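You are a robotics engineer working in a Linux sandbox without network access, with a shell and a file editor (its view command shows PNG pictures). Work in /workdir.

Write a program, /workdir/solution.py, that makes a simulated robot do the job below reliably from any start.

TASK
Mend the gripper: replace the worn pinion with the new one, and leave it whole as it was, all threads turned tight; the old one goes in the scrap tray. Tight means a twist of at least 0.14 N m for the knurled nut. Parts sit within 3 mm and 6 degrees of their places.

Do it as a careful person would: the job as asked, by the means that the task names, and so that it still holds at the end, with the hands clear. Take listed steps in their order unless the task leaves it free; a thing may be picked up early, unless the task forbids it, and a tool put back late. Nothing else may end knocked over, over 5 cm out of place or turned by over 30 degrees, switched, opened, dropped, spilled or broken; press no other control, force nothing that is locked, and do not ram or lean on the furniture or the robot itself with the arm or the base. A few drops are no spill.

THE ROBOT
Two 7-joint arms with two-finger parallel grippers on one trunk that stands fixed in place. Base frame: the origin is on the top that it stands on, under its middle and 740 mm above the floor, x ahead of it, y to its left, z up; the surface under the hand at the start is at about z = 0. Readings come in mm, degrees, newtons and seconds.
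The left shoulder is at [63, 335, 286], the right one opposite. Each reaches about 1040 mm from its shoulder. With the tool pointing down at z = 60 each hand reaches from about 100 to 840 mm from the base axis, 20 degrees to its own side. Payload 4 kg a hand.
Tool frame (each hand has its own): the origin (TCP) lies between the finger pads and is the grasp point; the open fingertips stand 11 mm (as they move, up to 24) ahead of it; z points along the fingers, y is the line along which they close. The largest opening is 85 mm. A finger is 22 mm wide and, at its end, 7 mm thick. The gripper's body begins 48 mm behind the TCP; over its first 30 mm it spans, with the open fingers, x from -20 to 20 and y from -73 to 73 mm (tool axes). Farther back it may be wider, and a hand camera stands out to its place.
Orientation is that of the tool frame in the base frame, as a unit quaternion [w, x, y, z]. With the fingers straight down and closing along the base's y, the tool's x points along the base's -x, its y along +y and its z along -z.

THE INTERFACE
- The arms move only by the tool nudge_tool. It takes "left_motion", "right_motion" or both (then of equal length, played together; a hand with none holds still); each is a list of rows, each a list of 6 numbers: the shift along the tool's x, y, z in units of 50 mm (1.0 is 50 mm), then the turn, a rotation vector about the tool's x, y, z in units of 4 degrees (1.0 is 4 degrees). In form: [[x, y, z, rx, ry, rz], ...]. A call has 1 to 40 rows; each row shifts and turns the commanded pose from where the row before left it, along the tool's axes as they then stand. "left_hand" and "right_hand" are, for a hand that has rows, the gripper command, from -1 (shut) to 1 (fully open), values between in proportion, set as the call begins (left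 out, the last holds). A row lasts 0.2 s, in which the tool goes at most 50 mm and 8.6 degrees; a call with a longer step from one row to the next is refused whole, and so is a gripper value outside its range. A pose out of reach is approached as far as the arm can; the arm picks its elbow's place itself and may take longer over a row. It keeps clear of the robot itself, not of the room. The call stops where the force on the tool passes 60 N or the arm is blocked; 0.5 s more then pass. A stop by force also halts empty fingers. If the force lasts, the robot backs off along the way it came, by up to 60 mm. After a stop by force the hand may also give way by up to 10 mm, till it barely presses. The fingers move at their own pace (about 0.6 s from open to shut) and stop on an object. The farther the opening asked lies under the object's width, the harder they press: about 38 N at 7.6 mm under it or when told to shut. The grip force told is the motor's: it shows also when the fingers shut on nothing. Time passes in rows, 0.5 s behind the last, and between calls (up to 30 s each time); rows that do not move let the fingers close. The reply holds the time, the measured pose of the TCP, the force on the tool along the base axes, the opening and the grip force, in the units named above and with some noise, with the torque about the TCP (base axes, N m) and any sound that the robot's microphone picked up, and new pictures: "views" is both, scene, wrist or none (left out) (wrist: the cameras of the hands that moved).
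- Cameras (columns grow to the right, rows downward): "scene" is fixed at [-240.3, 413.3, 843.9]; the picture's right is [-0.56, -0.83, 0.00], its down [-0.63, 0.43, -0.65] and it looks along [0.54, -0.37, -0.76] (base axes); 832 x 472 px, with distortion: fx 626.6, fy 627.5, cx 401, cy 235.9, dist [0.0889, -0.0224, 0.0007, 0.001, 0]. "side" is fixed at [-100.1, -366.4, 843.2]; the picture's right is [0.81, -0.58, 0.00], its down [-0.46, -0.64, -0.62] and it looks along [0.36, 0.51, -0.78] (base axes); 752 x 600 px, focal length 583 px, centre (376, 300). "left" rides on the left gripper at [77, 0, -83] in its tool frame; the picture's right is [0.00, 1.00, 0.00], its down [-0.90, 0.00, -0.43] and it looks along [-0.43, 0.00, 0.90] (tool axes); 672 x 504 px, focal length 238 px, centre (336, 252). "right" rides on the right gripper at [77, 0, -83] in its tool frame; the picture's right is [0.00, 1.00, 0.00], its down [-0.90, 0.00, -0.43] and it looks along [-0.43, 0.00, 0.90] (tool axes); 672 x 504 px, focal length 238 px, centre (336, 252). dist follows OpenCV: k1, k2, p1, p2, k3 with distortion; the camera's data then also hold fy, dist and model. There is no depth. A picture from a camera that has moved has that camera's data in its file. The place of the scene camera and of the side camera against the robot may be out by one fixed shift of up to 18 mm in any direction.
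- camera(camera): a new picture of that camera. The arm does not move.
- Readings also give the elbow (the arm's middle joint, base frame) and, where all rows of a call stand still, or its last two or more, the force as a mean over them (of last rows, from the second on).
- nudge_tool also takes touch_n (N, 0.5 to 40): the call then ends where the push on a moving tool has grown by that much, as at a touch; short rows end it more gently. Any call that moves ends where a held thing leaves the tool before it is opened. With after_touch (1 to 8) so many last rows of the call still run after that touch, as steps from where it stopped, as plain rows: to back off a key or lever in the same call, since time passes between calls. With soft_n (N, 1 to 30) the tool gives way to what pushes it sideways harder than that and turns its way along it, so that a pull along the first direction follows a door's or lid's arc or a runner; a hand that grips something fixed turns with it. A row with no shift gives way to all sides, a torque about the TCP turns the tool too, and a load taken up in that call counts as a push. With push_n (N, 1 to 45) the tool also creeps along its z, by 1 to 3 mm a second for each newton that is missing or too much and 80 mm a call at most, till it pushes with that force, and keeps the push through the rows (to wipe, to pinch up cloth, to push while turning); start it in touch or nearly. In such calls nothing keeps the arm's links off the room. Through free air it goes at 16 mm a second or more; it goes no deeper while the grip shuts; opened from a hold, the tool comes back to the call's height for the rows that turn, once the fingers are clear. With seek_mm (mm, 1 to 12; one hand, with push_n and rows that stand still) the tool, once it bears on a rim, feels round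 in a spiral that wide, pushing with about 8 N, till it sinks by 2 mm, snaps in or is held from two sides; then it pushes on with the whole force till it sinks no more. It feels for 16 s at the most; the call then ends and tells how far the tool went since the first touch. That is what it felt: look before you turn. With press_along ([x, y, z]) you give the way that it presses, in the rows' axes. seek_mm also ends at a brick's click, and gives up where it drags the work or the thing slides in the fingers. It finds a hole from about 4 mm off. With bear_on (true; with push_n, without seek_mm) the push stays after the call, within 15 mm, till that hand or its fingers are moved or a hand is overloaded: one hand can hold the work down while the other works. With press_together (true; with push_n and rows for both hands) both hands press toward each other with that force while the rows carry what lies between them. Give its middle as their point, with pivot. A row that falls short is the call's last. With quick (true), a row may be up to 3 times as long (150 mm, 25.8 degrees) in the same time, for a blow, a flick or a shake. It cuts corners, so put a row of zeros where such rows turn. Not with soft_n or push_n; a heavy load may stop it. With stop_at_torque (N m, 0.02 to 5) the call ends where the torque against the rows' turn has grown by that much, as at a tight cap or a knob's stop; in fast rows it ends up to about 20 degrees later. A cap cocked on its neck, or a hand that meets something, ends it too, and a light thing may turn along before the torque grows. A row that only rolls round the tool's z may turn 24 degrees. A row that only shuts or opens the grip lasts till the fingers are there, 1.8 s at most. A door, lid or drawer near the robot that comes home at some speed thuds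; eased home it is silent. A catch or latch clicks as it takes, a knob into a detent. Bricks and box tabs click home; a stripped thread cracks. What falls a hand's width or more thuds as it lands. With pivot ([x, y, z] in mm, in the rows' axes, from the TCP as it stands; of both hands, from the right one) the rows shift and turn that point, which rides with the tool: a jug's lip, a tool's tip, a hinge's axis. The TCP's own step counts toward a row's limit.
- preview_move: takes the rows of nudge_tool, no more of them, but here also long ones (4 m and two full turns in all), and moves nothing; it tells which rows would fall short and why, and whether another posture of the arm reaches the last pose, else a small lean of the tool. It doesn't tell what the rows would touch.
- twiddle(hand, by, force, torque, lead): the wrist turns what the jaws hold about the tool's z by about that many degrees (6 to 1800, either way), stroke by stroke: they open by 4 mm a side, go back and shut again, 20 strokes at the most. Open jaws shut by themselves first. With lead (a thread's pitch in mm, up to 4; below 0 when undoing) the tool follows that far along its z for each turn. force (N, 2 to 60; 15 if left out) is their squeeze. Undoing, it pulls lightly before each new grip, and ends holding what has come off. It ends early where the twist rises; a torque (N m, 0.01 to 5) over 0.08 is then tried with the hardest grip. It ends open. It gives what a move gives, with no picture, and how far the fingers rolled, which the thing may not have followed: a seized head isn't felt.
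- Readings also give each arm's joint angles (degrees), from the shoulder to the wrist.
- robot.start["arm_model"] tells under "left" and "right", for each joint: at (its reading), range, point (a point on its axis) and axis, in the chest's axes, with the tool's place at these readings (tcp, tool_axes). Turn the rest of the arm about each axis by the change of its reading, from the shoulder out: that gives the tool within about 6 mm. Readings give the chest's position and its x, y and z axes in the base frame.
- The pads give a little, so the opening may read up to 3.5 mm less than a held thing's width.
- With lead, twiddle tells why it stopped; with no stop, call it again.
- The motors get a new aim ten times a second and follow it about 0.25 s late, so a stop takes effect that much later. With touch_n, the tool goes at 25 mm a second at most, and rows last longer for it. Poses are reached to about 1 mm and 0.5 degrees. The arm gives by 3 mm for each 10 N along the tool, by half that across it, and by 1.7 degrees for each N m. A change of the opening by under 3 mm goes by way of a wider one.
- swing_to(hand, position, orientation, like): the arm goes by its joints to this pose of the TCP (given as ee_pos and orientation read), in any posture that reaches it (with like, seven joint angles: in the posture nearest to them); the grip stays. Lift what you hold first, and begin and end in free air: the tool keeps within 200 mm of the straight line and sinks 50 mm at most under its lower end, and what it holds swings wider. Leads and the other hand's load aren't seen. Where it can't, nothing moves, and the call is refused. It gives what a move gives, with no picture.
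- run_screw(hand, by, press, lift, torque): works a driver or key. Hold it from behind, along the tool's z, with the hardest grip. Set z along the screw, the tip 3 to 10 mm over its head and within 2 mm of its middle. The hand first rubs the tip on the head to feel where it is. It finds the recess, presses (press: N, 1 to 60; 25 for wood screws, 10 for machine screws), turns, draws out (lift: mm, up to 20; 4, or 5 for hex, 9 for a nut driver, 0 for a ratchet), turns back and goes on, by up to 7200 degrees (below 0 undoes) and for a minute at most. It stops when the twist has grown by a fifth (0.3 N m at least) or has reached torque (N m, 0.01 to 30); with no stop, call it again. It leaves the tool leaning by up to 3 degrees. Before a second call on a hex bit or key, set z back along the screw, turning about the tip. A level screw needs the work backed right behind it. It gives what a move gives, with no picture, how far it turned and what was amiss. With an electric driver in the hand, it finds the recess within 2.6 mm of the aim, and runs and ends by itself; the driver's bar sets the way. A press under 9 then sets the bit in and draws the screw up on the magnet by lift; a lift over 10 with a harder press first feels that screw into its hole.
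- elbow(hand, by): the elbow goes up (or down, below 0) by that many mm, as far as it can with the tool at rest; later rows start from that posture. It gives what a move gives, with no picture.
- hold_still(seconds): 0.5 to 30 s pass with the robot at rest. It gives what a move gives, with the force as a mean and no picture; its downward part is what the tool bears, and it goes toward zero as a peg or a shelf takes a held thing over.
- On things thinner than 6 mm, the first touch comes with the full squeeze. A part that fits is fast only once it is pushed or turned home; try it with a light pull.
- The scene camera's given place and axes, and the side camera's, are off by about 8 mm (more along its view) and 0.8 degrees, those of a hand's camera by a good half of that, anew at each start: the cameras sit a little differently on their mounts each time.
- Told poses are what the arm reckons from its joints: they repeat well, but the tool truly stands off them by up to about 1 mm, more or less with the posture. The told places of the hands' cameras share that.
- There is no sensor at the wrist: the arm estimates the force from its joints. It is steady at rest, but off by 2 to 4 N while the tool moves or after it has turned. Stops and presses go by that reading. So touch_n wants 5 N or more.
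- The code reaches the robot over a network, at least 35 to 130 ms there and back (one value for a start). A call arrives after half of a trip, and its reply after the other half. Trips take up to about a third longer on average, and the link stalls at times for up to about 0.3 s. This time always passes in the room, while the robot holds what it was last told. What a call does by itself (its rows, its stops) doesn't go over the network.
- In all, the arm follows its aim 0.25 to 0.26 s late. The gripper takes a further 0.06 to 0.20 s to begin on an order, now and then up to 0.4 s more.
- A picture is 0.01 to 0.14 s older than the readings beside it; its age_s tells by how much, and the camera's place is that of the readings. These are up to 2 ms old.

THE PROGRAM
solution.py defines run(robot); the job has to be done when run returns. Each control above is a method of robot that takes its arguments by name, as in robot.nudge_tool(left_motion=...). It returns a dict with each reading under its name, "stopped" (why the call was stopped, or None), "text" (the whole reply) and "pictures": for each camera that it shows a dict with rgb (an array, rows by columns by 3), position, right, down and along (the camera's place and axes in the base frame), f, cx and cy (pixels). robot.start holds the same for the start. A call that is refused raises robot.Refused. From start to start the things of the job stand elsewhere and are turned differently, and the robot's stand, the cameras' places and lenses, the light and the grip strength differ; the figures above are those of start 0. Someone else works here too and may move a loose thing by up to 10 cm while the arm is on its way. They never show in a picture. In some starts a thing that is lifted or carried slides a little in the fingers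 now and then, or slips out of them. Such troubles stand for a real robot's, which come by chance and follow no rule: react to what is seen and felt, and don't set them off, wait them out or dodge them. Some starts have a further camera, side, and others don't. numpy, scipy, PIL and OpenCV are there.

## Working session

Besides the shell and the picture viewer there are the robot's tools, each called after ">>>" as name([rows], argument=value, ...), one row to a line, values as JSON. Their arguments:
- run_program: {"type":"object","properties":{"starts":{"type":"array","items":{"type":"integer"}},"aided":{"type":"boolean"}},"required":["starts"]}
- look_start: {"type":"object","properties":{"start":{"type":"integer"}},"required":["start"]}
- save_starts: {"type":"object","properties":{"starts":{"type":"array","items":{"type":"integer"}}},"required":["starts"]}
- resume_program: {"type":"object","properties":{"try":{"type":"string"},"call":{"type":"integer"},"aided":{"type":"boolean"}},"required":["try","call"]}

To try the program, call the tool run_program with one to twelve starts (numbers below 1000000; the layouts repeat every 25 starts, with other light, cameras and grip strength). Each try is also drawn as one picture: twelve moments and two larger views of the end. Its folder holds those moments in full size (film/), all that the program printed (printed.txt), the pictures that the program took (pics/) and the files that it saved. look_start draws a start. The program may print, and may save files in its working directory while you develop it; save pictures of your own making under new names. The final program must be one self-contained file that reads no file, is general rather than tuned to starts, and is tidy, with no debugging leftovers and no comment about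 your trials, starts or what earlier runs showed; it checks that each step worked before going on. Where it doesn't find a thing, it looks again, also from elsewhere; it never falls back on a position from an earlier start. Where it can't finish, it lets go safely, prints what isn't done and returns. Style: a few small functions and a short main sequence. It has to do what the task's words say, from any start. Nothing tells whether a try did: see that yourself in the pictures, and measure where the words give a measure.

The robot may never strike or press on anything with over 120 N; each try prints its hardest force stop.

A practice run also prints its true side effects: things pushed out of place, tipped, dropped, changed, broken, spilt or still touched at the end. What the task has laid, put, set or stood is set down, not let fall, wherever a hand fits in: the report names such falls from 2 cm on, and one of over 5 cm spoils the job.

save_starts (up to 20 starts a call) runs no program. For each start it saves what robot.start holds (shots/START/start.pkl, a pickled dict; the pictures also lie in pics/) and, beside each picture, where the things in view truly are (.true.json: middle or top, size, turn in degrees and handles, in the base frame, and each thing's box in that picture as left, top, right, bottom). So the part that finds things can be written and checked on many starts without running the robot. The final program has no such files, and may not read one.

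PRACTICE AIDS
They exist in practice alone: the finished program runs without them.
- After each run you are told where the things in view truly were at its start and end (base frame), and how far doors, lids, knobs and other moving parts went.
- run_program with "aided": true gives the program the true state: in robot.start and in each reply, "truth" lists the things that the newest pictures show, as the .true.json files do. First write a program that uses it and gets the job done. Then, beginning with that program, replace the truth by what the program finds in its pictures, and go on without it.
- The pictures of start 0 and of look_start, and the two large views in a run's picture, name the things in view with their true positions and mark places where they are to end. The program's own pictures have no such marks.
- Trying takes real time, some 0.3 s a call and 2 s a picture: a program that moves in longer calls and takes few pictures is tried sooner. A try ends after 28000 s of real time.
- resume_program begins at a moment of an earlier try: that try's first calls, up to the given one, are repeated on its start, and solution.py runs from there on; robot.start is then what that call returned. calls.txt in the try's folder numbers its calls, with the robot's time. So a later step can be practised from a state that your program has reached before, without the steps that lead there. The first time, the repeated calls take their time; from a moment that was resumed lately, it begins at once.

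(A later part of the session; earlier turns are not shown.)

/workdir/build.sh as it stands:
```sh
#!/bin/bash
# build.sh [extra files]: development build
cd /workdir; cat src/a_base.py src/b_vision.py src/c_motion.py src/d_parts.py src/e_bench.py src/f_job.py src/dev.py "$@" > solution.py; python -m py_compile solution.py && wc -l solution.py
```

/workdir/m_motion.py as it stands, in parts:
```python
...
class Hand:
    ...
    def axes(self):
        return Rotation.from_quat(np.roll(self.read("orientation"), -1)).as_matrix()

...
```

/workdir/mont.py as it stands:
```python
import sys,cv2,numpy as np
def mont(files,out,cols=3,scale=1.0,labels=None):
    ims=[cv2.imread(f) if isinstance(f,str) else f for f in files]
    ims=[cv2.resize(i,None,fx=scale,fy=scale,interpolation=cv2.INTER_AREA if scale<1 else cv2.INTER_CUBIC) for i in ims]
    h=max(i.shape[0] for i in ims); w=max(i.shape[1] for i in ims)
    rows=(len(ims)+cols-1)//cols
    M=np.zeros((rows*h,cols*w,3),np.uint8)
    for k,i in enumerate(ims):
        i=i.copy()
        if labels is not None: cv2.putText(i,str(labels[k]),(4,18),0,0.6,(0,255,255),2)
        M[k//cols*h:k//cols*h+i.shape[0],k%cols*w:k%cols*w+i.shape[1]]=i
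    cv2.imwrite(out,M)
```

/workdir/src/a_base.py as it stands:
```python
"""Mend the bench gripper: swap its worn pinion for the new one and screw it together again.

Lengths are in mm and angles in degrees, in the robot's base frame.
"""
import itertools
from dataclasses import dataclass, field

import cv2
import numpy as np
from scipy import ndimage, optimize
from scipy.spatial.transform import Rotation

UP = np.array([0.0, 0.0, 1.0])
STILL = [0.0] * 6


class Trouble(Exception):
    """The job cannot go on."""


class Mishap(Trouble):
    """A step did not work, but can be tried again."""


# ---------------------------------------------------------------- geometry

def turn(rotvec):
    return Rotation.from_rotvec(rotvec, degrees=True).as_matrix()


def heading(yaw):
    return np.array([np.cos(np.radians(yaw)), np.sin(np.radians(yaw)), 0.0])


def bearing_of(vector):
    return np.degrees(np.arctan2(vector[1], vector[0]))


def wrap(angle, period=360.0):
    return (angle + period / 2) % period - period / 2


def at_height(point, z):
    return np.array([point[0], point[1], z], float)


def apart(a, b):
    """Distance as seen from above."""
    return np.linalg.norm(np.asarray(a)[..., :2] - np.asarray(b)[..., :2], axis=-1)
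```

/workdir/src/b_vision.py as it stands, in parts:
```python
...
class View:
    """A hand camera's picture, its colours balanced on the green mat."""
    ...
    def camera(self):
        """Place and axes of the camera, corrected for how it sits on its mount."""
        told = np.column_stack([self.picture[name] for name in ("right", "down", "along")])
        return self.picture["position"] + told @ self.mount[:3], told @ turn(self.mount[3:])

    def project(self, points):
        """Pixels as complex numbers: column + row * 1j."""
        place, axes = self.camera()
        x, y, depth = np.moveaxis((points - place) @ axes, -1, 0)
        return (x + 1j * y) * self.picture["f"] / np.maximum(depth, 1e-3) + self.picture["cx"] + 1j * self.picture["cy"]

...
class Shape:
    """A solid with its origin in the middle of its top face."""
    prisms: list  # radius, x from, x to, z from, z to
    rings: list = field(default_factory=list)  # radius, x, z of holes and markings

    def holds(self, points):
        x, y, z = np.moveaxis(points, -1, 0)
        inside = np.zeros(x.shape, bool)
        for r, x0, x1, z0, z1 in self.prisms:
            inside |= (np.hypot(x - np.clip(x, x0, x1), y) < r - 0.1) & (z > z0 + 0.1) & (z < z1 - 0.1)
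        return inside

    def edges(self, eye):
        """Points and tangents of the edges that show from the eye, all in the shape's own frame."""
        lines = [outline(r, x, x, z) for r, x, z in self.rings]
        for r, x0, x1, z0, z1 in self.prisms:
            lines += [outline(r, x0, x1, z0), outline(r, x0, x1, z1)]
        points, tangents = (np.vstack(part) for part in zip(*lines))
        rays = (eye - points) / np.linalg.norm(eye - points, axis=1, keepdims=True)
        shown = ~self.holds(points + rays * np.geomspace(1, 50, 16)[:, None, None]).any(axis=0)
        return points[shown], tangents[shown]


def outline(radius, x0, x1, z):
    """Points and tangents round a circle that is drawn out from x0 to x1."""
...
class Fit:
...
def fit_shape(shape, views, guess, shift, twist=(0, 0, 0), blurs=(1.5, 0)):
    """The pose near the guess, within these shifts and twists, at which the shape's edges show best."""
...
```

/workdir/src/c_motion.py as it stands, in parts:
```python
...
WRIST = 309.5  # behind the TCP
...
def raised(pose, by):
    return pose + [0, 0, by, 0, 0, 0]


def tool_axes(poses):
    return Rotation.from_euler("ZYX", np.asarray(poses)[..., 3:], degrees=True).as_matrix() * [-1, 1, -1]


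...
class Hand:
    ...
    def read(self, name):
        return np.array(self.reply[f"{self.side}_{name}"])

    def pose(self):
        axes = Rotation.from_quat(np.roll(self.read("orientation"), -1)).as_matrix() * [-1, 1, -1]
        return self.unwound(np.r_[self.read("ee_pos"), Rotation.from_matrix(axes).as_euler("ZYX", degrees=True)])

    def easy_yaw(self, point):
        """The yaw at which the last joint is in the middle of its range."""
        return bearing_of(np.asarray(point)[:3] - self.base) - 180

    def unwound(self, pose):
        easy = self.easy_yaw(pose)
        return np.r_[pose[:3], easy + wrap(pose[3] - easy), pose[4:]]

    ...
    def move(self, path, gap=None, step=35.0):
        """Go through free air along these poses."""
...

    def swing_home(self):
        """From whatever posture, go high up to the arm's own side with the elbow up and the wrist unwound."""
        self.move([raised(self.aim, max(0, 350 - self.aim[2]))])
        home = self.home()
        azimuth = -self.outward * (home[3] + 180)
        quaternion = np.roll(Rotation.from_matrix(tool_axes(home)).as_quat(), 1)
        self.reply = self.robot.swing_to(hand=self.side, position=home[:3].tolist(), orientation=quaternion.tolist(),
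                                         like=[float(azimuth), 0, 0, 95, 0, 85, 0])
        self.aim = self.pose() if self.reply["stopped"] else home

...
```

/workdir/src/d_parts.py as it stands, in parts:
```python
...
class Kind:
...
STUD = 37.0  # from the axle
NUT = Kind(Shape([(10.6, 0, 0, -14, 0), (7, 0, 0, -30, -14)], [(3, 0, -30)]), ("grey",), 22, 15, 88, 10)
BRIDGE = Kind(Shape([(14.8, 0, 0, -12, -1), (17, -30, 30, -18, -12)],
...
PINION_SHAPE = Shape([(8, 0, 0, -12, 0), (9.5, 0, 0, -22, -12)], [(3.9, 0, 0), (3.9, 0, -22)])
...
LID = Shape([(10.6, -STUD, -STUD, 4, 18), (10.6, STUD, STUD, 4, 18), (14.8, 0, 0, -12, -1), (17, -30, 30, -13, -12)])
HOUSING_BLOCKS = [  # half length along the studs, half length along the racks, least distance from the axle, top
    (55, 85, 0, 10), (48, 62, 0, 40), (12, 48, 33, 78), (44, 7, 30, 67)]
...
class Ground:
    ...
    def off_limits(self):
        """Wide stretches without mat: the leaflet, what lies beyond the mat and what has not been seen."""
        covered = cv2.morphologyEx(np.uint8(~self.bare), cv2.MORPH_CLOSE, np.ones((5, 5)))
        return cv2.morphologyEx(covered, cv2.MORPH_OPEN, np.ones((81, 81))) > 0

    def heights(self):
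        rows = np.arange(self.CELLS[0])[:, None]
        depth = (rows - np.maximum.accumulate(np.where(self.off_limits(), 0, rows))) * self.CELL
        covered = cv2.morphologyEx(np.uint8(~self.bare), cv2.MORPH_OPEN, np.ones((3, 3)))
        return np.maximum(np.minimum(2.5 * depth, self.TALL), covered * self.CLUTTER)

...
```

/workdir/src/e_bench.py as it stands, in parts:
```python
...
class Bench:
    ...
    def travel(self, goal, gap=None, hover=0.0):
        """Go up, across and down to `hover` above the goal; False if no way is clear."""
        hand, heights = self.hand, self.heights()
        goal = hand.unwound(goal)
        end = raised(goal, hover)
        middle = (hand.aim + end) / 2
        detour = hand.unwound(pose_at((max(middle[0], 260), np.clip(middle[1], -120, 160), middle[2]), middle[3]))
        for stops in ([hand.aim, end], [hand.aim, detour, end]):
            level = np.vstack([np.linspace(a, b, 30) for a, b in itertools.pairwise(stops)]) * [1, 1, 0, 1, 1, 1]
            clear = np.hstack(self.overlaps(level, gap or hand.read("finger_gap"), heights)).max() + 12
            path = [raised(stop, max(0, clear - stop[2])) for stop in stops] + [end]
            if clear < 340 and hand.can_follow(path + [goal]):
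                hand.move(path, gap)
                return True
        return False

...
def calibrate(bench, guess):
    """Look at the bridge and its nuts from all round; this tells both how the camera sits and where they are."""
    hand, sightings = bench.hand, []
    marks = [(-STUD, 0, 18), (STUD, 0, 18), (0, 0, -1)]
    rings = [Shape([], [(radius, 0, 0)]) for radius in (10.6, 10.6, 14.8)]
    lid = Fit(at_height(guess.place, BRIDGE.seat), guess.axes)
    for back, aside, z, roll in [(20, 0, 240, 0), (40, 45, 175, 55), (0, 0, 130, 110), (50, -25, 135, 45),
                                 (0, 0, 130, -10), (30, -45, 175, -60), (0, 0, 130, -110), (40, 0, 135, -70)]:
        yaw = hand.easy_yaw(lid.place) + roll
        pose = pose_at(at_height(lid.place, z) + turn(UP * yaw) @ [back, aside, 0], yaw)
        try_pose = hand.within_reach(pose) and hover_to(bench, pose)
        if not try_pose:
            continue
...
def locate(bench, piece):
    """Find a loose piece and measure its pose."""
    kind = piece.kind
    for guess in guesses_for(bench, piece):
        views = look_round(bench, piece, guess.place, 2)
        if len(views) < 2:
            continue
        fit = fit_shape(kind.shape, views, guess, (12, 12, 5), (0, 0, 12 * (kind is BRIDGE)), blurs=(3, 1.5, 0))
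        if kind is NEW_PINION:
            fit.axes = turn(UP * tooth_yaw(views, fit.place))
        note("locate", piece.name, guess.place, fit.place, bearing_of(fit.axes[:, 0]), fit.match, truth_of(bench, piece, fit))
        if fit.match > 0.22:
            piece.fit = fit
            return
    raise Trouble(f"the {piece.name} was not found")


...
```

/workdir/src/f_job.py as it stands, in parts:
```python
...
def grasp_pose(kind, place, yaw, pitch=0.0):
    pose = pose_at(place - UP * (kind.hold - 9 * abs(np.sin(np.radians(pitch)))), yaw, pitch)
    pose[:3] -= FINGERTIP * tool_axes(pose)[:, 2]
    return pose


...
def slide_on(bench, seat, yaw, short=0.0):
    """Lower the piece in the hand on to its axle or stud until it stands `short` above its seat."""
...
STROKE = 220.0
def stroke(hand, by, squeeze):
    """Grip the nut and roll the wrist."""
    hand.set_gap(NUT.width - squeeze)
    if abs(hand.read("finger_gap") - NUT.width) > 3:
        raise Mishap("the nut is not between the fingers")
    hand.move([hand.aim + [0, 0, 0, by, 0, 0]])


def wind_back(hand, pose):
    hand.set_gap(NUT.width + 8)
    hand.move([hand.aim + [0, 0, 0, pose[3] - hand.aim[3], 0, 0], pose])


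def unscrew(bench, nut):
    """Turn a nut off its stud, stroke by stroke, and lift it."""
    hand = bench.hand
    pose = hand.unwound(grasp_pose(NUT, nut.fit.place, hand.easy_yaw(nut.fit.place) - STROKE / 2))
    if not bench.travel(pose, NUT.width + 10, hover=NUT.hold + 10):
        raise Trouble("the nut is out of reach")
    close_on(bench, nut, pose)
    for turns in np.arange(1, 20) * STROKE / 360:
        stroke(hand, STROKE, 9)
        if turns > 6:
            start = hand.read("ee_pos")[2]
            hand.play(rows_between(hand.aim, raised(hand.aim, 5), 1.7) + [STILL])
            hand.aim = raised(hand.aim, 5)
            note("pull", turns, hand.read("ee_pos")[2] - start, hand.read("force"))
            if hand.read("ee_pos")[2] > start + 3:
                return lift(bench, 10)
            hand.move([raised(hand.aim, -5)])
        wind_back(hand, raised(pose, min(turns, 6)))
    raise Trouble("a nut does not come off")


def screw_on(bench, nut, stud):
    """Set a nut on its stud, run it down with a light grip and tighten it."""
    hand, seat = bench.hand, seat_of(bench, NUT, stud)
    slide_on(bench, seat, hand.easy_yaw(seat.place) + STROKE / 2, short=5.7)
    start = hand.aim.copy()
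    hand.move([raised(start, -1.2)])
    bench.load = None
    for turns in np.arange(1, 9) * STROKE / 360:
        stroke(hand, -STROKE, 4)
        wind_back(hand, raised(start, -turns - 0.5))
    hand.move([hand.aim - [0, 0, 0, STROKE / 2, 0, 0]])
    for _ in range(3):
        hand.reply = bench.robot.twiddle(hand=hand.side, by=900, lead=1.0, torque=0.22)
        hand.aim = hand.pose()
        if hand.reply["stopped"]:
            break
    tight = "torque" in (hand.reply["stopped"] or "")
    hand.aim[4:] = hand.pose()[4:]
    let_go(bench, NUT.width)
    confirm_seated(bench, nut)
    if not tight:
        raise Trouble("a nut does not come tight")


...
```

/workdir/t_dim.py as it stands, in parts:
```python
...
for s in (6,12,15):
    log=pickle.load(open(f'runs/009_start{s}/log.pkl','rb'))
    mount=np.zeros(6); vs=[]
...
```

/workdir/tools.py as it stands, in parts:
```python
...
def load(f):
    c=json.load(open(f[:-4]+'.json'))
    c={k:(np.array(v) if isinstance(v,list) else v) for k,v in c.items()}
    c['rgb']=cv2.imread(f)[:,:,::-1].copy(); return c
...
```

```bash
cd /workdir; cat > t_lib.py <<'EOF'
import pickle,time,sys,glob,os,re,json
for _f in ('a_base','b_vision','c_motion','d_parts','e_bench','f_job'): exec(open(f'/workdir/src/{_f}.py').read())
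from mont import mont
np.set_printoptions(suppress=True,linewidth=160,precision=2)
def note(*a): pass
def load_run(run):
    """dict: my call number -> (picture dict, reply)"""
    d=glob.glob(f'/workdir/runs/{run}*')[0]
    log=pickle.load(open(d+'/log.pkl','rb'))
    fs=[f for f in sorted(glob.glob(d+'/pics/*.png'),key=lambda f:int(os.path.basename(f).split('_')[0])) if not os.path.basename(f).startswith('000')]
    calls=[(n,r,p) for n,name,k,r,p in log if p]
    fs=fs[len(fs)-len(calls):]
    out={}
    for (n,r,p),f in zip(calls,fs):
        side=list(p)[0]; out[n]=(dict(p[side],file=f,side=side),r)
    mounts={}
    side='right'
    for l in open(d+'/trace.txt'):
        m=re.match(r'\d+ \w+ ([lr])',l)
        if m: side={'l':'left','r':'right'}[m.group(1)]
        if '# calibration' in l: mounts[side]=np.array(json.loads(l[l.index('['):l.index(']')+1]))
    return out,mounts
def view_of(run,n):
    out,mounts=run
    p=dict(out[n][0]); p['rgb']=cv2.imread(p['file'])[:,:,::-1].copy()
    return View(p,mounts.get(p['side'],np.zeros(6))[:6].copy())
def draw(view,shape,fit,w=40,s=5,label=None,dots=True):
    c=view.project(fit.place); u,v=int(c.real),int(c.imag)
    im=cv2.resize(cv2.getRectSubPix(np.clip(view.rgb*1.4,0,255).astype(np.uint8)[:,:,::-1].copy(),(2*w+1,2*w+1),(u,v)),None,fx=s,fy=s,interpolation=cv2.INTER_CUBIC)
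    if dots:
        p,t=shape.edges(fit.axes.T@(view.camera()[0]-fit.place))
        for q in view.project(fit.place+p@fit.axes.T):
            cv2.circle(im,(int(round((q.real-u+w+.5)*s-.5)),int(round((q.imag-v+w+.5)*s-.5))),1,(255,0,255),-1)
    if label: cv2.putText(im,str(label),(4,16),0,0.5,(0,255,255),1)
    return im
EOF
python - <<'EOF'
from t_lib import *
run=load_run('010')
print(list(run[0]))
ims=[]
vs=[view_of(run,n) for n in (52,55)]
f=fit_shape(PINION_SHAPE,vs,Fit(np.array([234,118,22.]),np.eye(3)),(12,12,5),blurs=(3,1.5,0))
for v in vs: ims.append(draw(v,PINION_SHAPE,f))
for r,z in ((3.6,0),(3.9,0),(4.2,0),(7.4,0),(7.7,0),(8,0),(8,-12),(9.5,-12)):
    g=fit_shape(Shape([],[(r,0,z)]),vs,f,(1.5,1.5,2),blurs=(0,)); print(r,z,g.place,round(g.match,2))
m=cv2.imread('runs/010_start7/map0.png')[::-1,::-1]
ims.append(m); ims.append(cv2.imread(run[0][40][0]['file'])[:405])
mont(ims,'v/a.png',2)
EOF
```

```text
[7, 10, 13, 16, 19, 22, 25, 28, 31, 34, 37, 40, 43, 46, 49, 52, 55, 58, 61, 64, 67, 72, 75, 78, 81, 84, 87, 90, 93, 96, 99, 102]
3.6 0 [232.75 115.3   20.62] 0.53
3.9 0 [232.71 115.64  19.51] 0.4
4.2 0 [232.74 115.99  18.78] 0.35
7.4 0 [233.25 115.3   20.45] 0.45
7.7 0 [233.11 115.41  20.57] 0.54
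8 0 [232.93 115.48  20.46] 0.55
8 -12 [233.14 115.31  22.5 ] 0.26
9.5 -12 [234.13 116.7   23.71] 0.13
```

View /workdir/v/a.png

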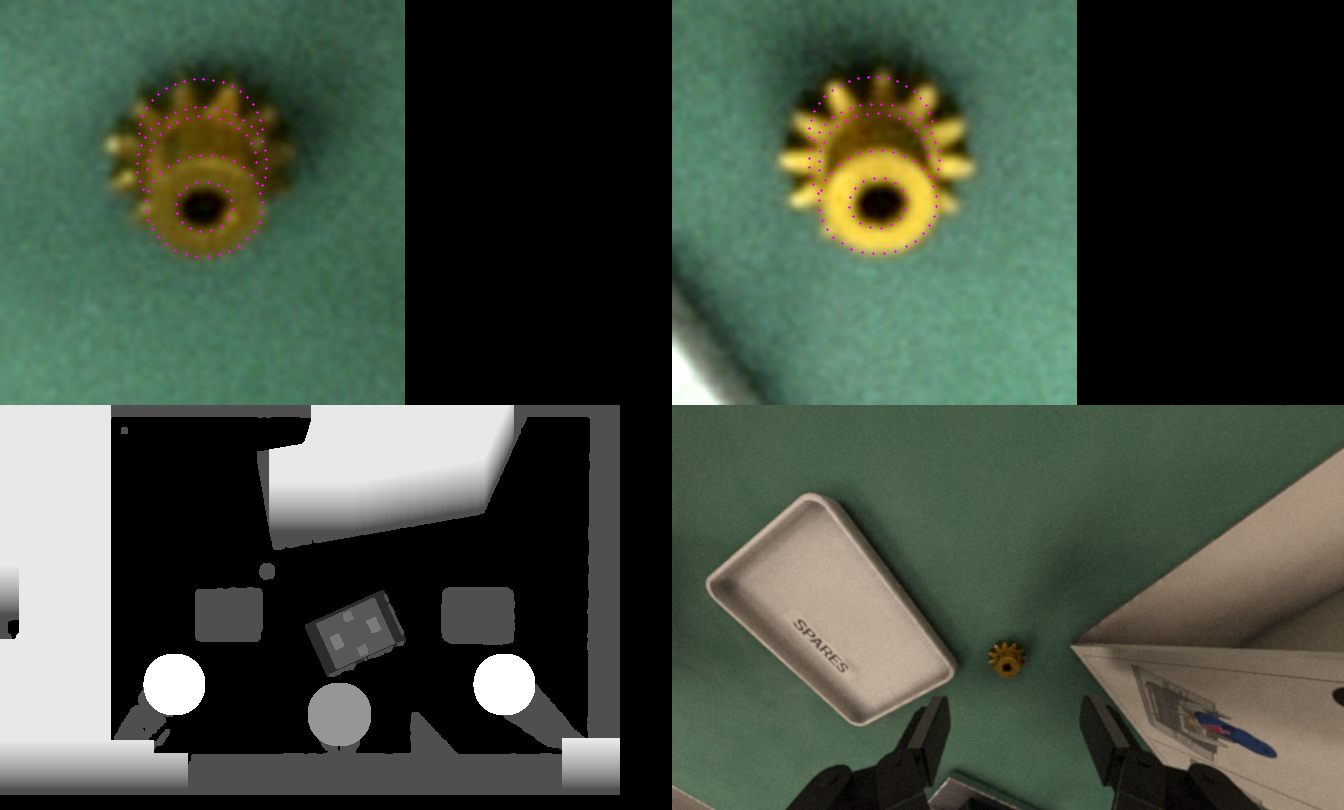

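```bash
cd /workdir; cat > ed.py <<'EOF'
def sub(f,*pairs):
    p=f'/workdir/src/{f}.py'; s=open(p).read()
    for a,b in zip(pairs[::2],pairs[1::2]):
        assert s.count(a)==1,(f,s.count(a),a[:70])
        s=s.replace(a,b)
    open(p,'w').write(s)
def between(f,a,b,new):
    p=f'/workdir/src/{f}.py'; s=open(p).read()
    assert s.count(a)==1,(f,s.count(a),a)
    i=s.index(a); j=s.index(b,i+1) if b else len(s)
    open(p,'w').write(s[:i]+new+s[j:])
EOF
python - <<'EOF'
from ed import *
sub('b_vision','''    rings: list = field(default_factory=list)  # radius, x, z of holes and markings''','''    rims: list  # radius, x from, x to, z of the edges that pictures show well''',
'''        lines = [outline(r, x, x, z) for r, x, z in self.rings]
        for r, x0, x1, z0, z1 in self.prisms:
            lines += [outline(r, x0, x1, z0), outline(r, x0, x1, z1)]
        points, tangents = (np.vstack(part) for part in zip(*lines))
''','''        points, tangents = (np.vstack(part) for part in zip(*(outline(*rim) for rim in self.rims)))
''')
sub('a_base','import dataclass, field','import dataclass')
between('d_parts','NUT = Kind(','HOUSING_BLOCKS','''NUT_SHAPE = Shape([(10.6, 0, 0, -14, 0), (7, 0, 0, -30, -14)], [(10.6, 0, 0, 0)])
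BRIDGE_SHAPE = Shape([(14.8, 0, 0, -12, -1), (17, -30, 30, -18, -12)],
                     [(14.8, 0, 0, -1), (17, -30, 30, -12), (17, -30, 30, -18), (3.6, -STUD, -STUD, -12), (3.6, STUD, STUD, -12)])
BEARING_SHAPE = Shape([(11, 0, 0, -8, 0)], [(radius, 0, 0, z) for radius in (5.4, 8.7, 10.8) for z in (0, -8)])
PINION_SHAPE = Shape([(7.9, 0, 0, -12, 0), (12, 0, 0, -22, -12)], [(7.9, 0, 0, 0), (3.6, 0, 0, 0), (3.6, 0, 0, -22)])
LID = Shape(BRIDGE_SHAPE.prisms + [(10.6, x, x, 4, 18) for x in (-STUD, STUD)],
            BRIDGE_SHAPE.rims[:2] + [(10.6, x, x, 18) for x in (-STUD, STUD)])
NUT = Kind(NUT_SHAPE, ("grey",), width=22, hold=15, seat=88, lead=10)
BRIDGE = Kind(BRIDGE_SHAPE, ("blue",), width=30, hold=9.5, seat=70, lead=15, period=180)
BEARING = Kind(BEARING_SHAPE, ("red", "grey"), width=22, hold=6.5, seat=56, lead=8)
NEW_PINION = Kind(PINION_SHAPE, ("gold",), width=16, hold=9, seat=48, lead=30, period=30)
WORN_PINION = Kind(PINION_SHAPE, ("brown",), width=16, hold=9, seat=48, lead=30)
''')
sub('d_parts','''        return cv2.morphologyEx(covered, cv2.MORPH_OPEN, np.ones((81, 81))) > 0
''','''        wide = cv2.morphologyEx(covered, cv2.MORPH_OPEN, np.ones((81, 81)))
        return cv2.dilate(wide, np.ones((1, 35))) & cv2.morphologyEx(covered, cv2.MORPH_OPEN, np.ones((21, 21))) > 0
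''','''        rows = np.arange(self.CELLS[0])[:, None]
        depth = (rows - np.maximum.accumulate(np.where(self.off_limits(), 0, rows))) * self.CELL
''','''        rows, off_limits = np.arange(self.CELLS[0])[:, None], self.off_limits()
        depth = (rows - np.maximum.accumulate(np.where(off_limits, 0, rows))) * self.CELL
        depth = ndimage.maximum_filter(depth, (1, 25)) * off_limits
''')
sub('e_bench','rings = [Shape([], [(radius, 0, 0)])','rings = [Shape([], [(radius, 0, 0, 0)])',
'''                hand.move(path, gap)
                return True''','''                hand.move(path, gap)
                hand.raise_elbow()
                return True''','fit.match > 0.22','fit.match > 0.3')
sub('c_motion','''    def swing_home(self):''','''    def raise_elbow(self):
        """The elbow wanders round the line from shoulder to wrist; bring it back to the top."""
        line = self.aim[:3] - WRIST * tool_axes(self.aim)[:, 2] - self.shoulder
        arm, top = (np.cross(line, np.cross(vector, line)) / (line @ line) for vector in (self.read("elbow") - self.shoulder, UP))
        top *= np.linalg.norm(arm) / np.linalg.norm(top)
        swivel = np.degrees(np.arccos(np.clip(arm @ top / (arm @ arm), -1, 1)))
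        if swivel > 20 + 0.3 * abs(self.aim[3] - self.easy_yaw(self.aim)):
            self.reply = self.robot.elbow(hand=self.side, by=float(top[2] - arm[2]))

    def swing_home(self):''')
sub('f_job','''    pose = hand.unwound(grasp_pose(NUT, nut.fit.place, hand.easy_yaw(nut.fit.place) - STROKE / 2))
    if not bench.travel(pose, NUT.width + 10, hover=NUT.hold + 10):
        raise Trouble("the nut is out of reach")
''','''    pose = grasp_pose(NUT, nut.fit.place, hand.easy_yaw(nut.fit.place))
    if not bench.travel(pose, NUT.width + 10, hover=NUT.hold + 10):
        raise Trouble("the nut is out of reach")
    pose[3] -= STROKE / 2
    hand.move([raised(pose, NUT.hold + 10)])
''','''    slide_on(bench, seat, hand.easy_yaw(seat.place) + STROKE / 2, short=5.7)
    start = hand.aim.copy()
    hand.move([raised(start, -1.2)])
    bench.load = None
    for turns in np.arange(1, 9) * STROKE / 360:
        stroke(hand, -STROKE, 4)
        wind_back(hand, raised(start, -turns - 0.5))
    hand.move([hand.aim - [0, 0, 0, STROKE / 2, 0, 0]])
''','''    slide_on(bench, seat, hand.easy_yaw(seat.place), short=5.7)
    start = grasp_pose(NUT, seat.place + 5.7 * UP, hand.easy_yaw(seat.place) + STROKE / 2)
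    hand.move([raised(start, -1.2) - [0, 0, 0, STROKE / 2, 0, 0]])
    bench.load = None
    stroke(hand, -STROKE / 2, 9)
    for turns in (np.arange(8) + 0.5) * STROKE / 360:
        wind_back(hand, raised(start, -turns))
        stroke(hand, -STROKE, 4)
    wind_back(hand, grasp_pose(NUT, seat.place + UP, hand.easy_yaw(seat.place)))
''','''    hand.aim[4:] = hand.pose()[4:]
''','')
sub('f_job','''    hand.move([hand.aim + [0, 0, 0, pose[3] - hand.aim[3], 0, 0], pose])''','''    hand.move([hand.aim + [0, 0, 0, pose[3] - hand.aim[3], 0, 0], pose])''')
EOF
./build.sh
```

```text
1023 solution.py
```

>>> run_program(starts=[0,3,7,15], aided=true)

```text
start 0: the program ran to its end; ended at 630 s after 345 calls; force stops 0; side effects: none; picture: runs/011_start0/film.png
truly, at the start (base frame, mm): gripper housing middle [216.0, 82.0, 34.0], turned -49.0 degrees; finger rack middle [217.0, 71.0, 52.0], turned -49.0 degrees; finger rack middle [214.0, 94.0, 52.0], turned 131.0 degrees; pinion middle [31.0, 81.0, 11.0], turned 100.0 degrees; bearing bridge middle [216.0, 82.0, 61.0], turned -49.0 degrees; knurled nut middle [188.0, 58.0, 73.0], turned -49.0 degrees; knurled nut middle [244.0, 107.0, 73.0], turned -49.0 degrees; worn pinion middle [216.0, 82.0, 37.0], turned -49.0 degrees; scrap tray top [200.0, -170.0, 4.0], turned 90.0 degrees; leaflet middle [466.0, 99.0, 133.0], turned -80.0 degrees; scrap tray middle [200.0, -170.0, 8.0], turned -90.0 degrees; spares dish middle [200.0, 320.0, 8.0], turned -90.0 degrees
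truly, at the end (base frame, mm): gripper housing middle [216.0, 82.0, 34.0], turned -49.0 degrees; finger rack middle [218.0, 70.0, 52.0], turned -49.0 degrees; finger rack middle [215.0, 94.0, 52.0], turned 132.0 degrees; pinion middle [216.0, 83.0, 47.0], turned 123.0 degrees; ball bearing middle [248.0, 208.0, 4.0], turned -70.0 degrees; bearing bridge middle [314.0, -57.0, 9.0], turned -85.0 degrees; knurled nut middle [292.0, 158.0, 15.0], turned -133.0 degrees; knurled nut middle [171.0, -30.0, 15.0], turned -120.0 degrees; worn pinion middle [217.0, -161.0, 15.0], turned -86.0 degrees; scrap tray top [200.0, -170.0, 4.0], turned 90.0 degrees; leaflet middle [466.0, 99.0, 133.0], turned -80.0 degrees; spares dish middle [200.0, 320.0, 8.0], turned -90.0 degrees; scrap tray middle [200.0, -170.0, 8.0], turned -90.0 degrees
new pinion: the fingers did not close on it
new pinion: it does not sit home
new pinion: it is no longer in the fingers
new pinion: the bridge and its nuts are not seen clearly
new pinion: the bridge and its nuts are not seen clearly
Not finished: the new pinion could not be brought to its place
real 1123 sim 630.2 calls 345

start 3: the program ran to its end; ended at 80 s after 43 calls; force stops 0; side effects: none; picture: runs/011_start3/film.png
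truly, at the start (base frame, mm): gripper housing middle [170.0, 81.0, 34.0], turned -66.0 degrees; finger rack middle [168.0, 70.0, 52.0], turned -66.0 degrees; finger rack middle [172.0, 93.0, 52.0], turned 114.0 degrees; pinion middle [211.0, 454.0, 11.0], turned -27.0 degrees; bearing bridge middle [170.0, 81.0, 61.0], turned -66.0 degrees; knurled nut middle [136.0, 67.0, 73.0], turned -66.0 degrees; knurled nut middle [204.0, 96.0, 73.0], turned -66.0 degrees; worn pinion middle [170.0, 81.0, 37.0], turned -66.0 degrees; scrap tray top [200.0, -170.0, 4.0], turned 90.0 degrees; leaflet middle [431.0, 104.0, 133.0], turned -84.0 degrees; scrap tray middle [200.0, -170.0, 8.0], turned -90.0 degrees; spares dish middle [200.0, 320.0, 8.0], turned -90.0 degrees
truly, at the end (base frame, mm): gripper housing middle [170.0, 81.0, 34.0], turned -66.0 degrees; finger rack middle [168.0, 70.0, 52.0], turned -66.0 degrees; finger rack middle [172.0, 93.0, 52.0], turned 114.0 degrees; pinion middle [211.0, 454.0, 11.0], turned -27.0 degrees; bearing bridge middle [170.0, 81.0, 61.0], turned -66.0 degrees; knurled nut middle [136.0, 67.0, 73.0], turned -66.0 degrees; knurled nut middle [204.0, 96.0, 73.0], turned -66.0 degrees; worn pinion middle [170.0, 81.0, 37.0], turned -66.0 degrees; scrap tray top [200.0, -170.0, 4.0], turned 90.0 degrees; spares dish middle [200.0, 320.0, 8.0], turned -90.0 degrees; leaflet middle [431.0, 104.0, 133.0], turned -84.0 degrees
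Not finished: an arm cannot get out of the other one's way
real 128 sim 79.0 calls 43

start 7: the program ran to its end; ended at 872 s after 418 calls; force stops 0; side effects: none; picture: runs/011_start7/film.png
truly, at the start (base frame, mm): gripper housing middle [162.0, -32.0, 34.0], turned -66.0 degrees; finger rack middle [160.0, -43.0, 52.0], turned -66.0 degrees; finger rack middle [163.0, -20.0, 52.0], turned 114.0 degrees; pinion middle [284.0, 146.0, 11.0], turned -23.0 degrees; bearing bridge middle [162.0, -32.0, 61.0], turned -66.0 degrees; knurled nut middle [128.0, -47.0, 73.0], turned -66.0 degrees; knurled nut middle [195.0, -16.0, 73.0], turned -66.0 degrees; worn pinion middle [162.0, -32.0, 37.0], turned -66.0 degrees; scrap tray top [200.0, -270.0, 4.0], turned 90.0 degrees; leaflet middle [460.0, -59.0, 133.0], turned -80.0 degrees
truly, at the end (base frame, mm): gripper housing middle [162.0, -32.0, 34.0], turned -66.0 degrees; finger rack middle [160.0, -44.0, 52.0], turned -66.0 degrees; finger rack middle [164.0, -20.0, 52.0], turned 114.0 degrees; pinion middle [162.0, -32.0, 37.0], turned -6.0 degrees; bearing bridge middle [162.0, -31.0, 61.0], turned -66.0 degrees; knurled nut middle [128.0, -47.0, 73.0], turned -164.0 degrees; knurled nut middle [196.0, -17.0, 73.0], turned -164.0 degrees; worn pinion middle [221.0, -266.0, 15.0], turned -132.0 degrees; scrap tray top [200.0, -270.0, 4.0], turned 90.0 degrees; scrap tray middle [200.0, -270.0, 8.0], turned -90.0 degrees; spares dish middle [200.0, 220.0, 8.0], turned -90.0 degrees
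bearing: it does not sit home
bearing: it does not sit home
bearing: it does not sit home
done
real 1585 sim 872.1 calls 418

start 15: the program ran to its end; ended at 338 s after 161 calls; force stops 0; side effects: none; picture: runs/011_start15/film.png
truly, at the start (base frame, mm): gripper housing middle [136.0, 39.0, 34.0], turned -103.0 degrees; finger rack middle [127.0, 31.0, 52.0], turned -103.0 degrees; finger rack middle [144.0, 47.0, 52.0], turned 77.0 degrees; pinion middle [295.0, 101.0, 11.0], turned -74.0 degrees; bearing bridge middle [136.0, 39.0, 61.0], turned -103.0 degrees; knurled nut middle [100.0, 47.0, 73.0], turned -103.0 degrees; knurled nut middle [172.0, 31.0, 73.0], turned -103.0 degrees; worn pinion middle [136.0, 39.0, 37.0], turned -103.0 degrees; scrap tray top [200.0, -170.0, 4.0], turned 90.0 degrees; leaflet middle [465.0, 31.0, 133.0], turned -92.0 degrees; scrap tray middle [200.0, -170.0, 8.0], turned -90.0 degrees; spares dish middle [200.0, 320.0, 8.0], turned -90.0 degrees
truly, at the end (base frame, mm): gripper housing middle [136.0, 39.0, 34.0], turned -103.0 degrees; finger rack middle [127.0, 31.0, 52.0], turned -103.0 degrees; finger rack middle [144.0, 47.0, 52.0], turned 77.0 degrees; pinion middle [295.0, 101.0, 11.0], turned -74.0 degrees; ball bearing middle [136.0, 39.0, 52.0], turned -103.0 degrees; bearing bridge middle [2.0, 171.0, 9.0], turned -125.0 degrees; knurled nut middle [240.0, 19.0, 15.0], turned -179.0 degrees; knurled nut middle [227.0, -44.0, 15.0], turned 173.0 degrees; worn pinion middle [136.0, 39.0, 37.0], turned -103.0 degrees; scrap tray top [200.0, -170.0, 4.0], turned 90.0 degrees; spares dish middle [200.0, 320.0, 8.0], turned -90.0 degrees; scrap tray middle [200.0, -170.0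, 8.0], turned -90.0 degrees
Not finished: the housing is out of reach
real 694 sim 338.4 calls 161
```

```bash
cd /workdir; cat > tr.sh <<'EOF'
#!/bin/bash
# tr.sh run from to : compact trace
awk -v a=$2 -v b=$3 '$1+0>0{n=$1} n>=a&&n<=b' /workdir/runs/$1/trace.txt | grep -v " camer \| previ .*every row" | sed -e 's/ Mz[-0-9.]*//' -e "s/'right_hand'/rh/; s/'left_hand'/lh/; s/'touch_n'/tn/; s/; the commanded pose.*one//; s/ nudge//" | ( [ -z "$J" ] && sed -e 's/ J\[[^]]*\]//' || cat ) | cut -c1-${W:-210}
EOF
chmod +x tr.sh; grep "#" runs/011_start7/trace.txt | grep -v "# lid" | cut -c1-190; ./tr.sh 011_start3 37 43;  ./tr.sh 011_start15 155 161
```

```text
   # calibration [-4.49, -0.01, -4.8, 0.35, 0.35, 0.26, 162.05, -31.94, 24.29] [-0.16, 0.32, 0.08, -0.24, 0.59, 0.76, -0.11, -0.06, -0.09, -0.23, 0.14, -0.71, 0.02, 0.01, -0.03, -0.11, -0.48
   # locate new pinion [286.38, 140.6, 22.0] [285.08, 145.55, 20.95] 7.42 0.49 TRUE [284.0, 146.0, 11.0] yaw -23.0 tilt 0
   # pull 6.11 4.1 [-1.6, 0.2, -2.6]
   # set_down nut [258.0, 14.0, 0.0] 0.4
   # seen_at nut [258.0, 14.0, 30.0] [0.27, 0.88, 0.0] 0.69 TRUE [258.0, 15.0, 15.0] yaw -153.0 tilt 0
   # pull 6.11 4.0 [0.0, 0.3, -1.5]
   # set_down nut [286.0, -46.0, 0.0] -0.6
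   # seen_at nut [286.0, -46.0, 30.0] [0.7, 0.64, 0.0] 0.66 TRUE [286.0, -45.0, 15.0] yaw -156.0 tilt 0
   # set_down bridge [64.0, 160.0, 0.0] 0.7
   # seen_at bridge [64.0, 160.0, 18.0] [0.12, 0.27, 0.0] 0.51 TRUE [64.0, 161.0, 9.0] yaw -55.0 tilt 0
   # set_down bearing [232.0, 74.0, 0.0] 0.8
   # seen_at bearing [232.0, 74.0, 8.0] [1.32, 0.16, 0.0] 0.56 TRUE [233.0, 74.0, 4.0] yaw -85.0 tilt 0
   # set_down worn pinion [221.77, -266.0, 4.0] 2.32
   # seen_at worn pinion [221.77, -266.0, 26.0] [-0.31, 0.42, 0.0] 0.6 TRUE [221.0, -266.0, 15.0] yaw -132.0 tilt 0
   # tray [203.17, -273.35, 10.0] 0.9200000166893005
   # locate new pinion [285.08, 145.55, 20.95] [284.91, 145.44, 21.17] 7.13 0.52 TRUE [284.0, 146.0, 11.0] yaw -23.0 tilt 0
   # seen_at new pinion [162.62, -32.08, 84.7] [-0.14, -1.07, 0.0] 0.39 TRUE [162.0, -33.0, 73.0] yaw -6.0 tilt 0
   # slide_on new pinion [162.05, -31.94, 62.0, -100.71, 0.0, 0.0] 0.0
   # seen_at new pinion [162.05, -31.94, 48.0] [1.05, -0.67, -0.97] 0.26 TRUE [162.0, -32.0, 37.0] yaw -6.0 tilt 0
   # locate bearing [232.0, 74.0, 8.0] [232.72, 73.43, 6.86] 5.0 0.56 TRUE [233.0, 74.0, 4.0] yaw -85.0 tilt 0
   # seen_at bearing [162.1, -32.05, 69.9] [0.12, -0.25, 0.0] 0.35 TRUE [162.0, -32.0, 67.0] yaw -65.0 tilt 1
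   # slide_on bearing [162.05, -31.94, 72.5, -100.71, 0.0, 0.0] -0.5
   # seen_at bearing [162.05, -31.94, 56.0] [0.69, -0.77, -2.56] 0.37 TRUE [162.0, -32.0, 52.0] yaw -65.0 tilt 0
   # MISHAP bearing it does not sit home
   # locate bearing [162.05, -31.94, 56.0] [161.79, -31.86, 55.11] 24.29 0.45 TRUE [162.0, -32.0, 52.0] yaw -65.0 tilt 0
   # seen_at bearing [161.98, -32.47, 70.1] [-0.91, 0.64, 0.0] 0.29 TRUE [162.0, -32.0, 67.0] yaw -46.0 tilt 1
   # slide_on bearing [162.05, -31.94, 72.5, -100.71, 0.0, 0.0] -0.3
   # seen_at bearing [162.05, -31.94, 56.0] [0.76, -0.61, -3.94] 0.38 TRUE [162.0, -31.0, 52.0] yaw -46.0 tilt 0
   # MISHAP bearing it does not sit home
   # locate bearing [162.05, -31.94, 56.0] [161.98, -31.25, 55.34] 24.29 0.46 TRUE [162.0, -31.0, 52.0] yaw -46.0 tilt 0
   # seen_at bearing [161.6, -31.92, 70.4] [0.19, -0.23, 0.0] 0.31 TRUE [162.0, -32.0, 68.0] yaw -28.0 tilt 0
   # slide_on bearing [162.05, -31.94, 72.5, -100.71, 0.0, 0.0] -1.3
   # seen_at bearing [162.05, -31.94, 56.0] [0.28, -0.73, -2.14] 0.42 TRUE [162.0, -32.0, 52.0] yaw -28.0 tilt 0
   # MISHAP bearing it does not sit home
   # locate bearing [162.05, -31.94, 56.0] [161.72, -31.65, 55.07] 24.29 0.46 TRUE [162.0, -32.0, 52.0] yaw -28.0 tilt 0
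   # seen_at bearing [162.7, -32.04, 70.0] [0.23, -0.51, 0.0] 0.35 TRUE [163.0, -32.0, 67.0] yaw -9.0 tilt 0
   # slide_on bearing [162.05, -31.94, 72.5, -100.71, 0.0, 0.0] -1.1
   # seen_at bearing [162.05, -31.94, 56.0] [0.81, -0.55, -1.23] 0.42 TRUE [162.0, -32.0, 52.0] yaw -9.0 tilt 0
   # locate bridge [64.0, 160.0, 18.0] [64.0, 160.12, 17.84] 34.6 0.54 TRUE [64.0, 161.0, 9.0] yaw -55.0 tilt 0
   # seen_at bridge [161.9, -32.46, 91.1] [0.0, 1.01, 0.0] 0.31 TRUE [162.0, -31.0, 81.0] yaw -66.0 tilt 0
   # slide_on bridge [162.05, -31.94, 83.5, -100.71, 0.0, 0.0] 0.5
   # seen_at bridge [162.05, -31.94, 70.0] [-0.04, -0.49, -0.95] 0.43 TRUE [162.0, -31.0, 61.0] yaw -66.0 tilt 0
   # locate nut [258.0, 14.0, 30.0] [258.09, 14.58, 29.64] 117.88 0.75 TRUE [258.0, 15.0, 15.0] yaw -153.0 tilt 0
   # seen_at nut [127.68, -46.7, 104.4] [-0.29, 0.02, 0.0] 0.27 TRUE [127.0, -47.0, 90.0] yaw -137.0 tilt 0
   # slide_on nut [128.32, -47.16, 101.7, -103.58, 0.0, 0.0] 0.1
   # seen_at nut [128.32, -47.16, 88.0] [0.34, -0.68, 1.3] 0.77 TRUE [128.0, -47.0, 73.0] yaw -164.0 tilt 0
   # locate nut [286.0, -46.0, 30.0] [286.69, -45.72, 30.13] 112.73 0.79 TRUE [286.0, -45.0, 15.0] yaw -156.0 tilt 0
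   # seen_at nut [195.63, -16.46, 104.2] [-0.43, 0.48, 0.0] 0.29 TRUE [196.0, -16.0, 88.0] yaw -134.0 tilt 0
   # slide_on nut [195.77, -16.72, 101.7, -113.44, 0.0, 0.0] 1.3
   # seen_at nut [195.77, -16.72, 88.0] [0.93, 0.19, 1.38] 0.8 TRUE [196.0, -17.0, 73.0] yaw -164.0 tilt 0
37 r6 {rh: 1.0} t72.0 [121.8,82.7,135.1] [-173.8,0.1,0.0] F[-9.2,-1.0,-3.1] g85.3/0.0
   # lid [173.87, 90.91, 68.02] 23.73 0.5
   # calibration [8.79, 4.4, -0.08, -0.16, 0.08, 0.56, 170.3, 80.95, 23.34] [0.02, 0.31, -0.17, -0.3, 0.56, 0.06, -0.13, -0.31, 0.34, -0.3, -0.13, 1.47, -0.07, 0.02, 0.03, 0.25, -0.19, -0.38, -0.39, -0.18, 0.78
40 r19 {rh: 0.65} t79.0 [209.0,440.0,75.3] [-104.9,20.0,0.1] F[-10.4,-2.2,-3.5] g70.5/0.0
42 previ r11  right hand would fall short: row 2 (row 2: joint 4 at its end (1 is at the shoulder); short by 27.0 mm and 0.0 degrees; another posture of the arm rea
43 previ r12  right hand would fall short: row 2 (row 2: joint 4 at its end (1 is at the shoulder); short by 26.0 mm and 0.0 degrees; another posture of the arm rea
156 r13  t332.1 [2.0,171.1,46.6] [-90.0,-0.1,0.2] F[0.9,1.6,-0.3] g29.6/34.0 <bearing bridge rel[-1.1,-0.1,22.6] tilt0>
157 elbow r0 {'by': 19.76} t333.5 [2.0,171.3,46.9] [-90.0,-0.1,0.1] F[2.5,1.4,-2.5] g29.6/34.6 <bearing bridge rel[-1.3,-0.0,21.9] tilt0>
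158 r11 {tn: 5} t336.1 [1.9,171.8,31.2] [-90.2,-0.1,0.1] F[-1.6,-1.9,4.2] g29.6/33.8 STOP stopped in row 10 (right hand): the force on the tool changed by as much as was asked; the commanded pose now  <bearing 
   # set_down bridge [2.0, 170.0, 0.0] -0.3
159 r1 {rh: 0.01} t337.0 [1.9,171.7,31.1] [-90.2,-0.1,0.1] F[-1.5,-1.8,3.5] g43.2/0.0
160 r4  t338.4 [2.5,171.5,76.6] [-90.2,-0.1,0.1] F[-2.3,-2.7,-0.6] g43.2/0.0
   # seen_at bridge [2.0, 170.0, 18.0] [0.35, 0.4, 0.0] 0.58 TRUE [2.0, 171.0, 9.0] yaw -125.0 tilt 0
```

```bash
cd /workdir; n=$(grep -n "# tray" runs/011_start0/trace.txt | cut -d: -f1); tail -n +$n runs/011_start0/trace.txt | grep -v " camer \| previ .*every row" | sed -e 's/ Mz[-0-9.]*//; s/ J\[[^]]*\]//' -e "s/'right_hand'/rh/; s/'touch_n'/tn/; s/; the commanded pose.*one//; s/ nudge//" | cut -c1-220 | head -48
```

```text
   # tray [204.17, -174.19, 10.0] 0.9599999785423279
185 r13 {rh: 0.65} t384.2 [30.8,81.2,152.8] [-75.0,0.2,0.0] F[-1.2,0.3,-0.2] g70.4/0.0
188 r6 {rh: 0.65} t386.8 [30.8,80.9,152.9] [179.8,-0.0,-0.5] F[-0.4,2.1,0.2] g70.4/0.1
   # locate new pinion [30.98, 81.47, 21.06] [30.98, 81.14, 20.33] 9.12 0.44 TRUE [31.0, 81.0, 11.0] yaw 100.0 tilt 0
191 r20 {rh: -0.29} t393.2 [30.6,88.9,55.4] [-86.0,-19.5,-0.0] F[-1.8,-0.3,-0.6] g30.4/0.1
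192 r5 {tn: 8} t394.8 [30.9,89.0,36.8] [-86.0,-19.5,-0.0] F[0.2,0.0,1.3] g30.4/0.1
193 r1 {rh: -0.84} t395.8 [30.9,88.9,36.8] [-86.0,-19.5,-0.0] F[0.1,0.0,1.4] g6.5/0.0
   # MISHAP new pinion the fingers did not close on it
194 r1 {rh: -0.41} t397.0 [30.9,88.9,36.7] [-86.0,-19.5,-0.0] F[0.1,0.0,1.2] g24.5/0.1
195 r4  t398.4 [30.6,89.1,82.0] [-86.0,-19.5,-0.0] F[0.8,-0.5,0.4] g24.5/0.1
197 r8 {rh: 0.65} t400.9 [31.2,80.4,153.6] [-74.8,0.3,0.0] F[0.8,-0.3,0.2] g70.0/0.0
200 r6 {rh: 0.65} t403.6 [31.1,80.2,152.9] [179.8,-0.0,-0.2] F[2.6,1.7,0.7] g70.0/0.1
   # locate new pinion [30.98, 81.14, 20.33] [27.83, 70.4, 27.96] 0.98 0.05 TRUE [54.0, 163.0, 11.0] yaw 122.0 tilt 0
203 r14 {rh: 0.65} t408.9 [155.5,77.4,104.7] [-105.0,0.4,0.0] F[0.8,0.1,1.5] g70.0/0.1
206 r11 {rh: 0.65} t412.4 [155.5,78.4,77.9] [0.0,-0.2,0.0] F[0.3,-2.5,-0.3] g70.0/0.0
   # locate new pinion [154.97, 78.45, 22.0] [147.82, 80.58, 25.13] 14.5 0.13 TRUE [54.0, 163.0, 11.0] yaw 122.0 tilt 0
209 r13 {rh: 0.65} t418.7 [52.8,163.2,78.0] [-90.2,0.2,0.1] F[1.0,0.1,-0.1] g70.0/0.1
212 r22 {rh: 0.65} t424.1 [52.5,163.2,78.5] [15.1,-0.1,0.1] F[-0.6,-3.0,-0.6] g70.0/0.0
   # locate new pinion [52.36, 163.23, 22.0] [54.05, 163.78, 20.52] 2.41 0.55 TRUE [54.0, 163.0, 11.0] yaw 122.0 tilt 0
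215 r18 {rh: -0.29} t430.5 [54.3,163.2,54.5] [-92.4,0.2,0.2] F[1.8,-0.1,0.3] g29.9/0.0
216 r5 {tn: 8} t432.2 [54.9,163.8,35.1] [-92.4,0.2,0.2] F[0.1,0.8,0.6] g29.9/0.0
217 r1 {rh: -0.84} t433.4 [54.7,163.3,36.3] [-92.4,0.2,0.2] F[0.6,0.9,1.0] g15.6/32.5 <pinion rel[-0.4,0.2,25.3] tilt0>
218 r5 {tn: 15} t435.0 [55.0,163.6,55.9] [-92.4,0.2,0.2] F[-1.4,0.0,-0.6] g15.6/32.2 <pinion rel[-0.7,-0.1,24.9] tilt0>
220 r13  t438.5 [216.4,81.9,99.2] [-84.0,-0.0,0.3] F[-1.6,-1.0,-0.8] g15.6/32.0 <pinion rel[0.1,-0.5,25.2] tilt0>
   # seen_at new pinion [216.48, 81.9, 85.2] [0.02, -0.03, 0.0] 0.44 TRUE [216.0, 82.0, 74.0] yaw 130.0 tilt 0
222 r20 {tn: 6.0} t443.5 [216.3,81.9,62.0] [-84.0,-0.0,0.3] F[-0.5,-0.4,4.4] g15.6/32.2 <pinion rel[0.1,-0.4,25.0] tilt0>
   # slide_on new pinion [215.96, 82.34, 62.0, -83.88, 0.0, 0.0] 0.0
223 r1 {rh: -0.41} t445.0 [216.2,81.8,61.9] [-84.0,-0.0,0.3] F[0.4,0.8,0.5] g24.8/0.1
224 r5  t446.6 [216.9,82.1,105.5] [-84.0,0.1,0.3] F[-1.1,0.3,0.3] g24.8/0.1
   # seen_at new pinion [215.96, 82.34, 48.0] [0.78, -0.44, -2.26] 0.26 TRUE [216.0, 82.0, 37.0] yaw 130.0 tilt 0
   # MISHAP new pinion it does not sit home
226 r1 {rh: -0.41} t447.9 [216.8,82.0,105.3] [-84.0,-0.0,0.3] F[-1.1,0.5,0.3] g24.8/0.1
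227 r4  t449.4 [217.0,81.8,150.4] [-84.0,0.1,0.3] F[-0.2,-0.1,-0.1] g24.8/0.0
229 r4 {rh: 0.65} t451.1 [216.9,81.2,116.5] [-105.1,0.4,0.0] F[1.1,2.0,-0.3] g70.4/0.0
232 r17 {rh: 0.65} t455.8 [216.6,81.9,105.0] [150.1,0.1,-0.4] F[1.2,0.6,-0.2] g70.4/0.0
   # locate new pinion [215.96, 82.34, 48.0] [216.98, 82.3, 48.49] 9.79 0.34 TRUE [216.0, 82.0, 37.0] yaw 130.0 tilt 0
235 r19 {rh: -0.29} t461.6 [217.8,81.8,82.4] [-85.1,0.2,0.3] F[0.1,0.5,0.3] g30.4/0.0
236 r5 {tn: 8} t463.3 [217.8,82.0,63.4] [-85.1,0.2,0.3] F[0.3,0.1,-0.1] g30.4/0.1
237 r1 {rh: -0.84} t464.3 [216.6,81.8,63.6] [-85.1,0.2,0.0] F[-2.3,0.2,0.5] g15.6/30.4 <pinion rel[0.2,-0.6,26.6] tilt0>
238 r5 {tn: 15} t465.9 [218.1,82.2,83.9] [-85.1,0.2,0.3] F[0.3,-0.3,-0.3] g6.5/0.1
   # MISHAP new pinion it is no longer in the fingers
239 r1 {rh: -0.41} t466.9 [218.0,82.2,83.7] [-85.1,0.2,0.3] F[0.1,-0.4,-0.3] g25.7/0.0
240 r4  t468.4 [217.8,82.2,128.6] [-85.1,0.2,0.3] F[-0.5,-0.8,0.0] g25.7/0.1
242 r4 {rh: 0.65} t470.2 [217.5,82.3,115.8] [-105.0,0.1,0.1] F[0.8,-0.4,0.1] g70.0/0.1
245 r17 {rh: 0.65} t474.8 [217.8,81.9,105.5] [150.0,0.1,-0.6] F[0.5,1.1,0.2] g70.0/0.0
   # locate new pinion [216.98, 82.3, 22.0] [211.2, 65.86, 23.99] 5.56 0.22 TRUE [216.0, 83.0, 47.0] yaw 123.0 tilt 3
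248 r19 {rh: 0.65} t481.8 [201.2,92.0,92.6] [-105.0,0.3,0.2] F[-0.5,-0.1,0.9] g70.0/0.1
251 r10 {rh: 0.65} t485.3 [201.2,91.4,104.7] [150.2,0.1,-0.3] F[1.0,0.8,0.4] g70.0/0.0
```

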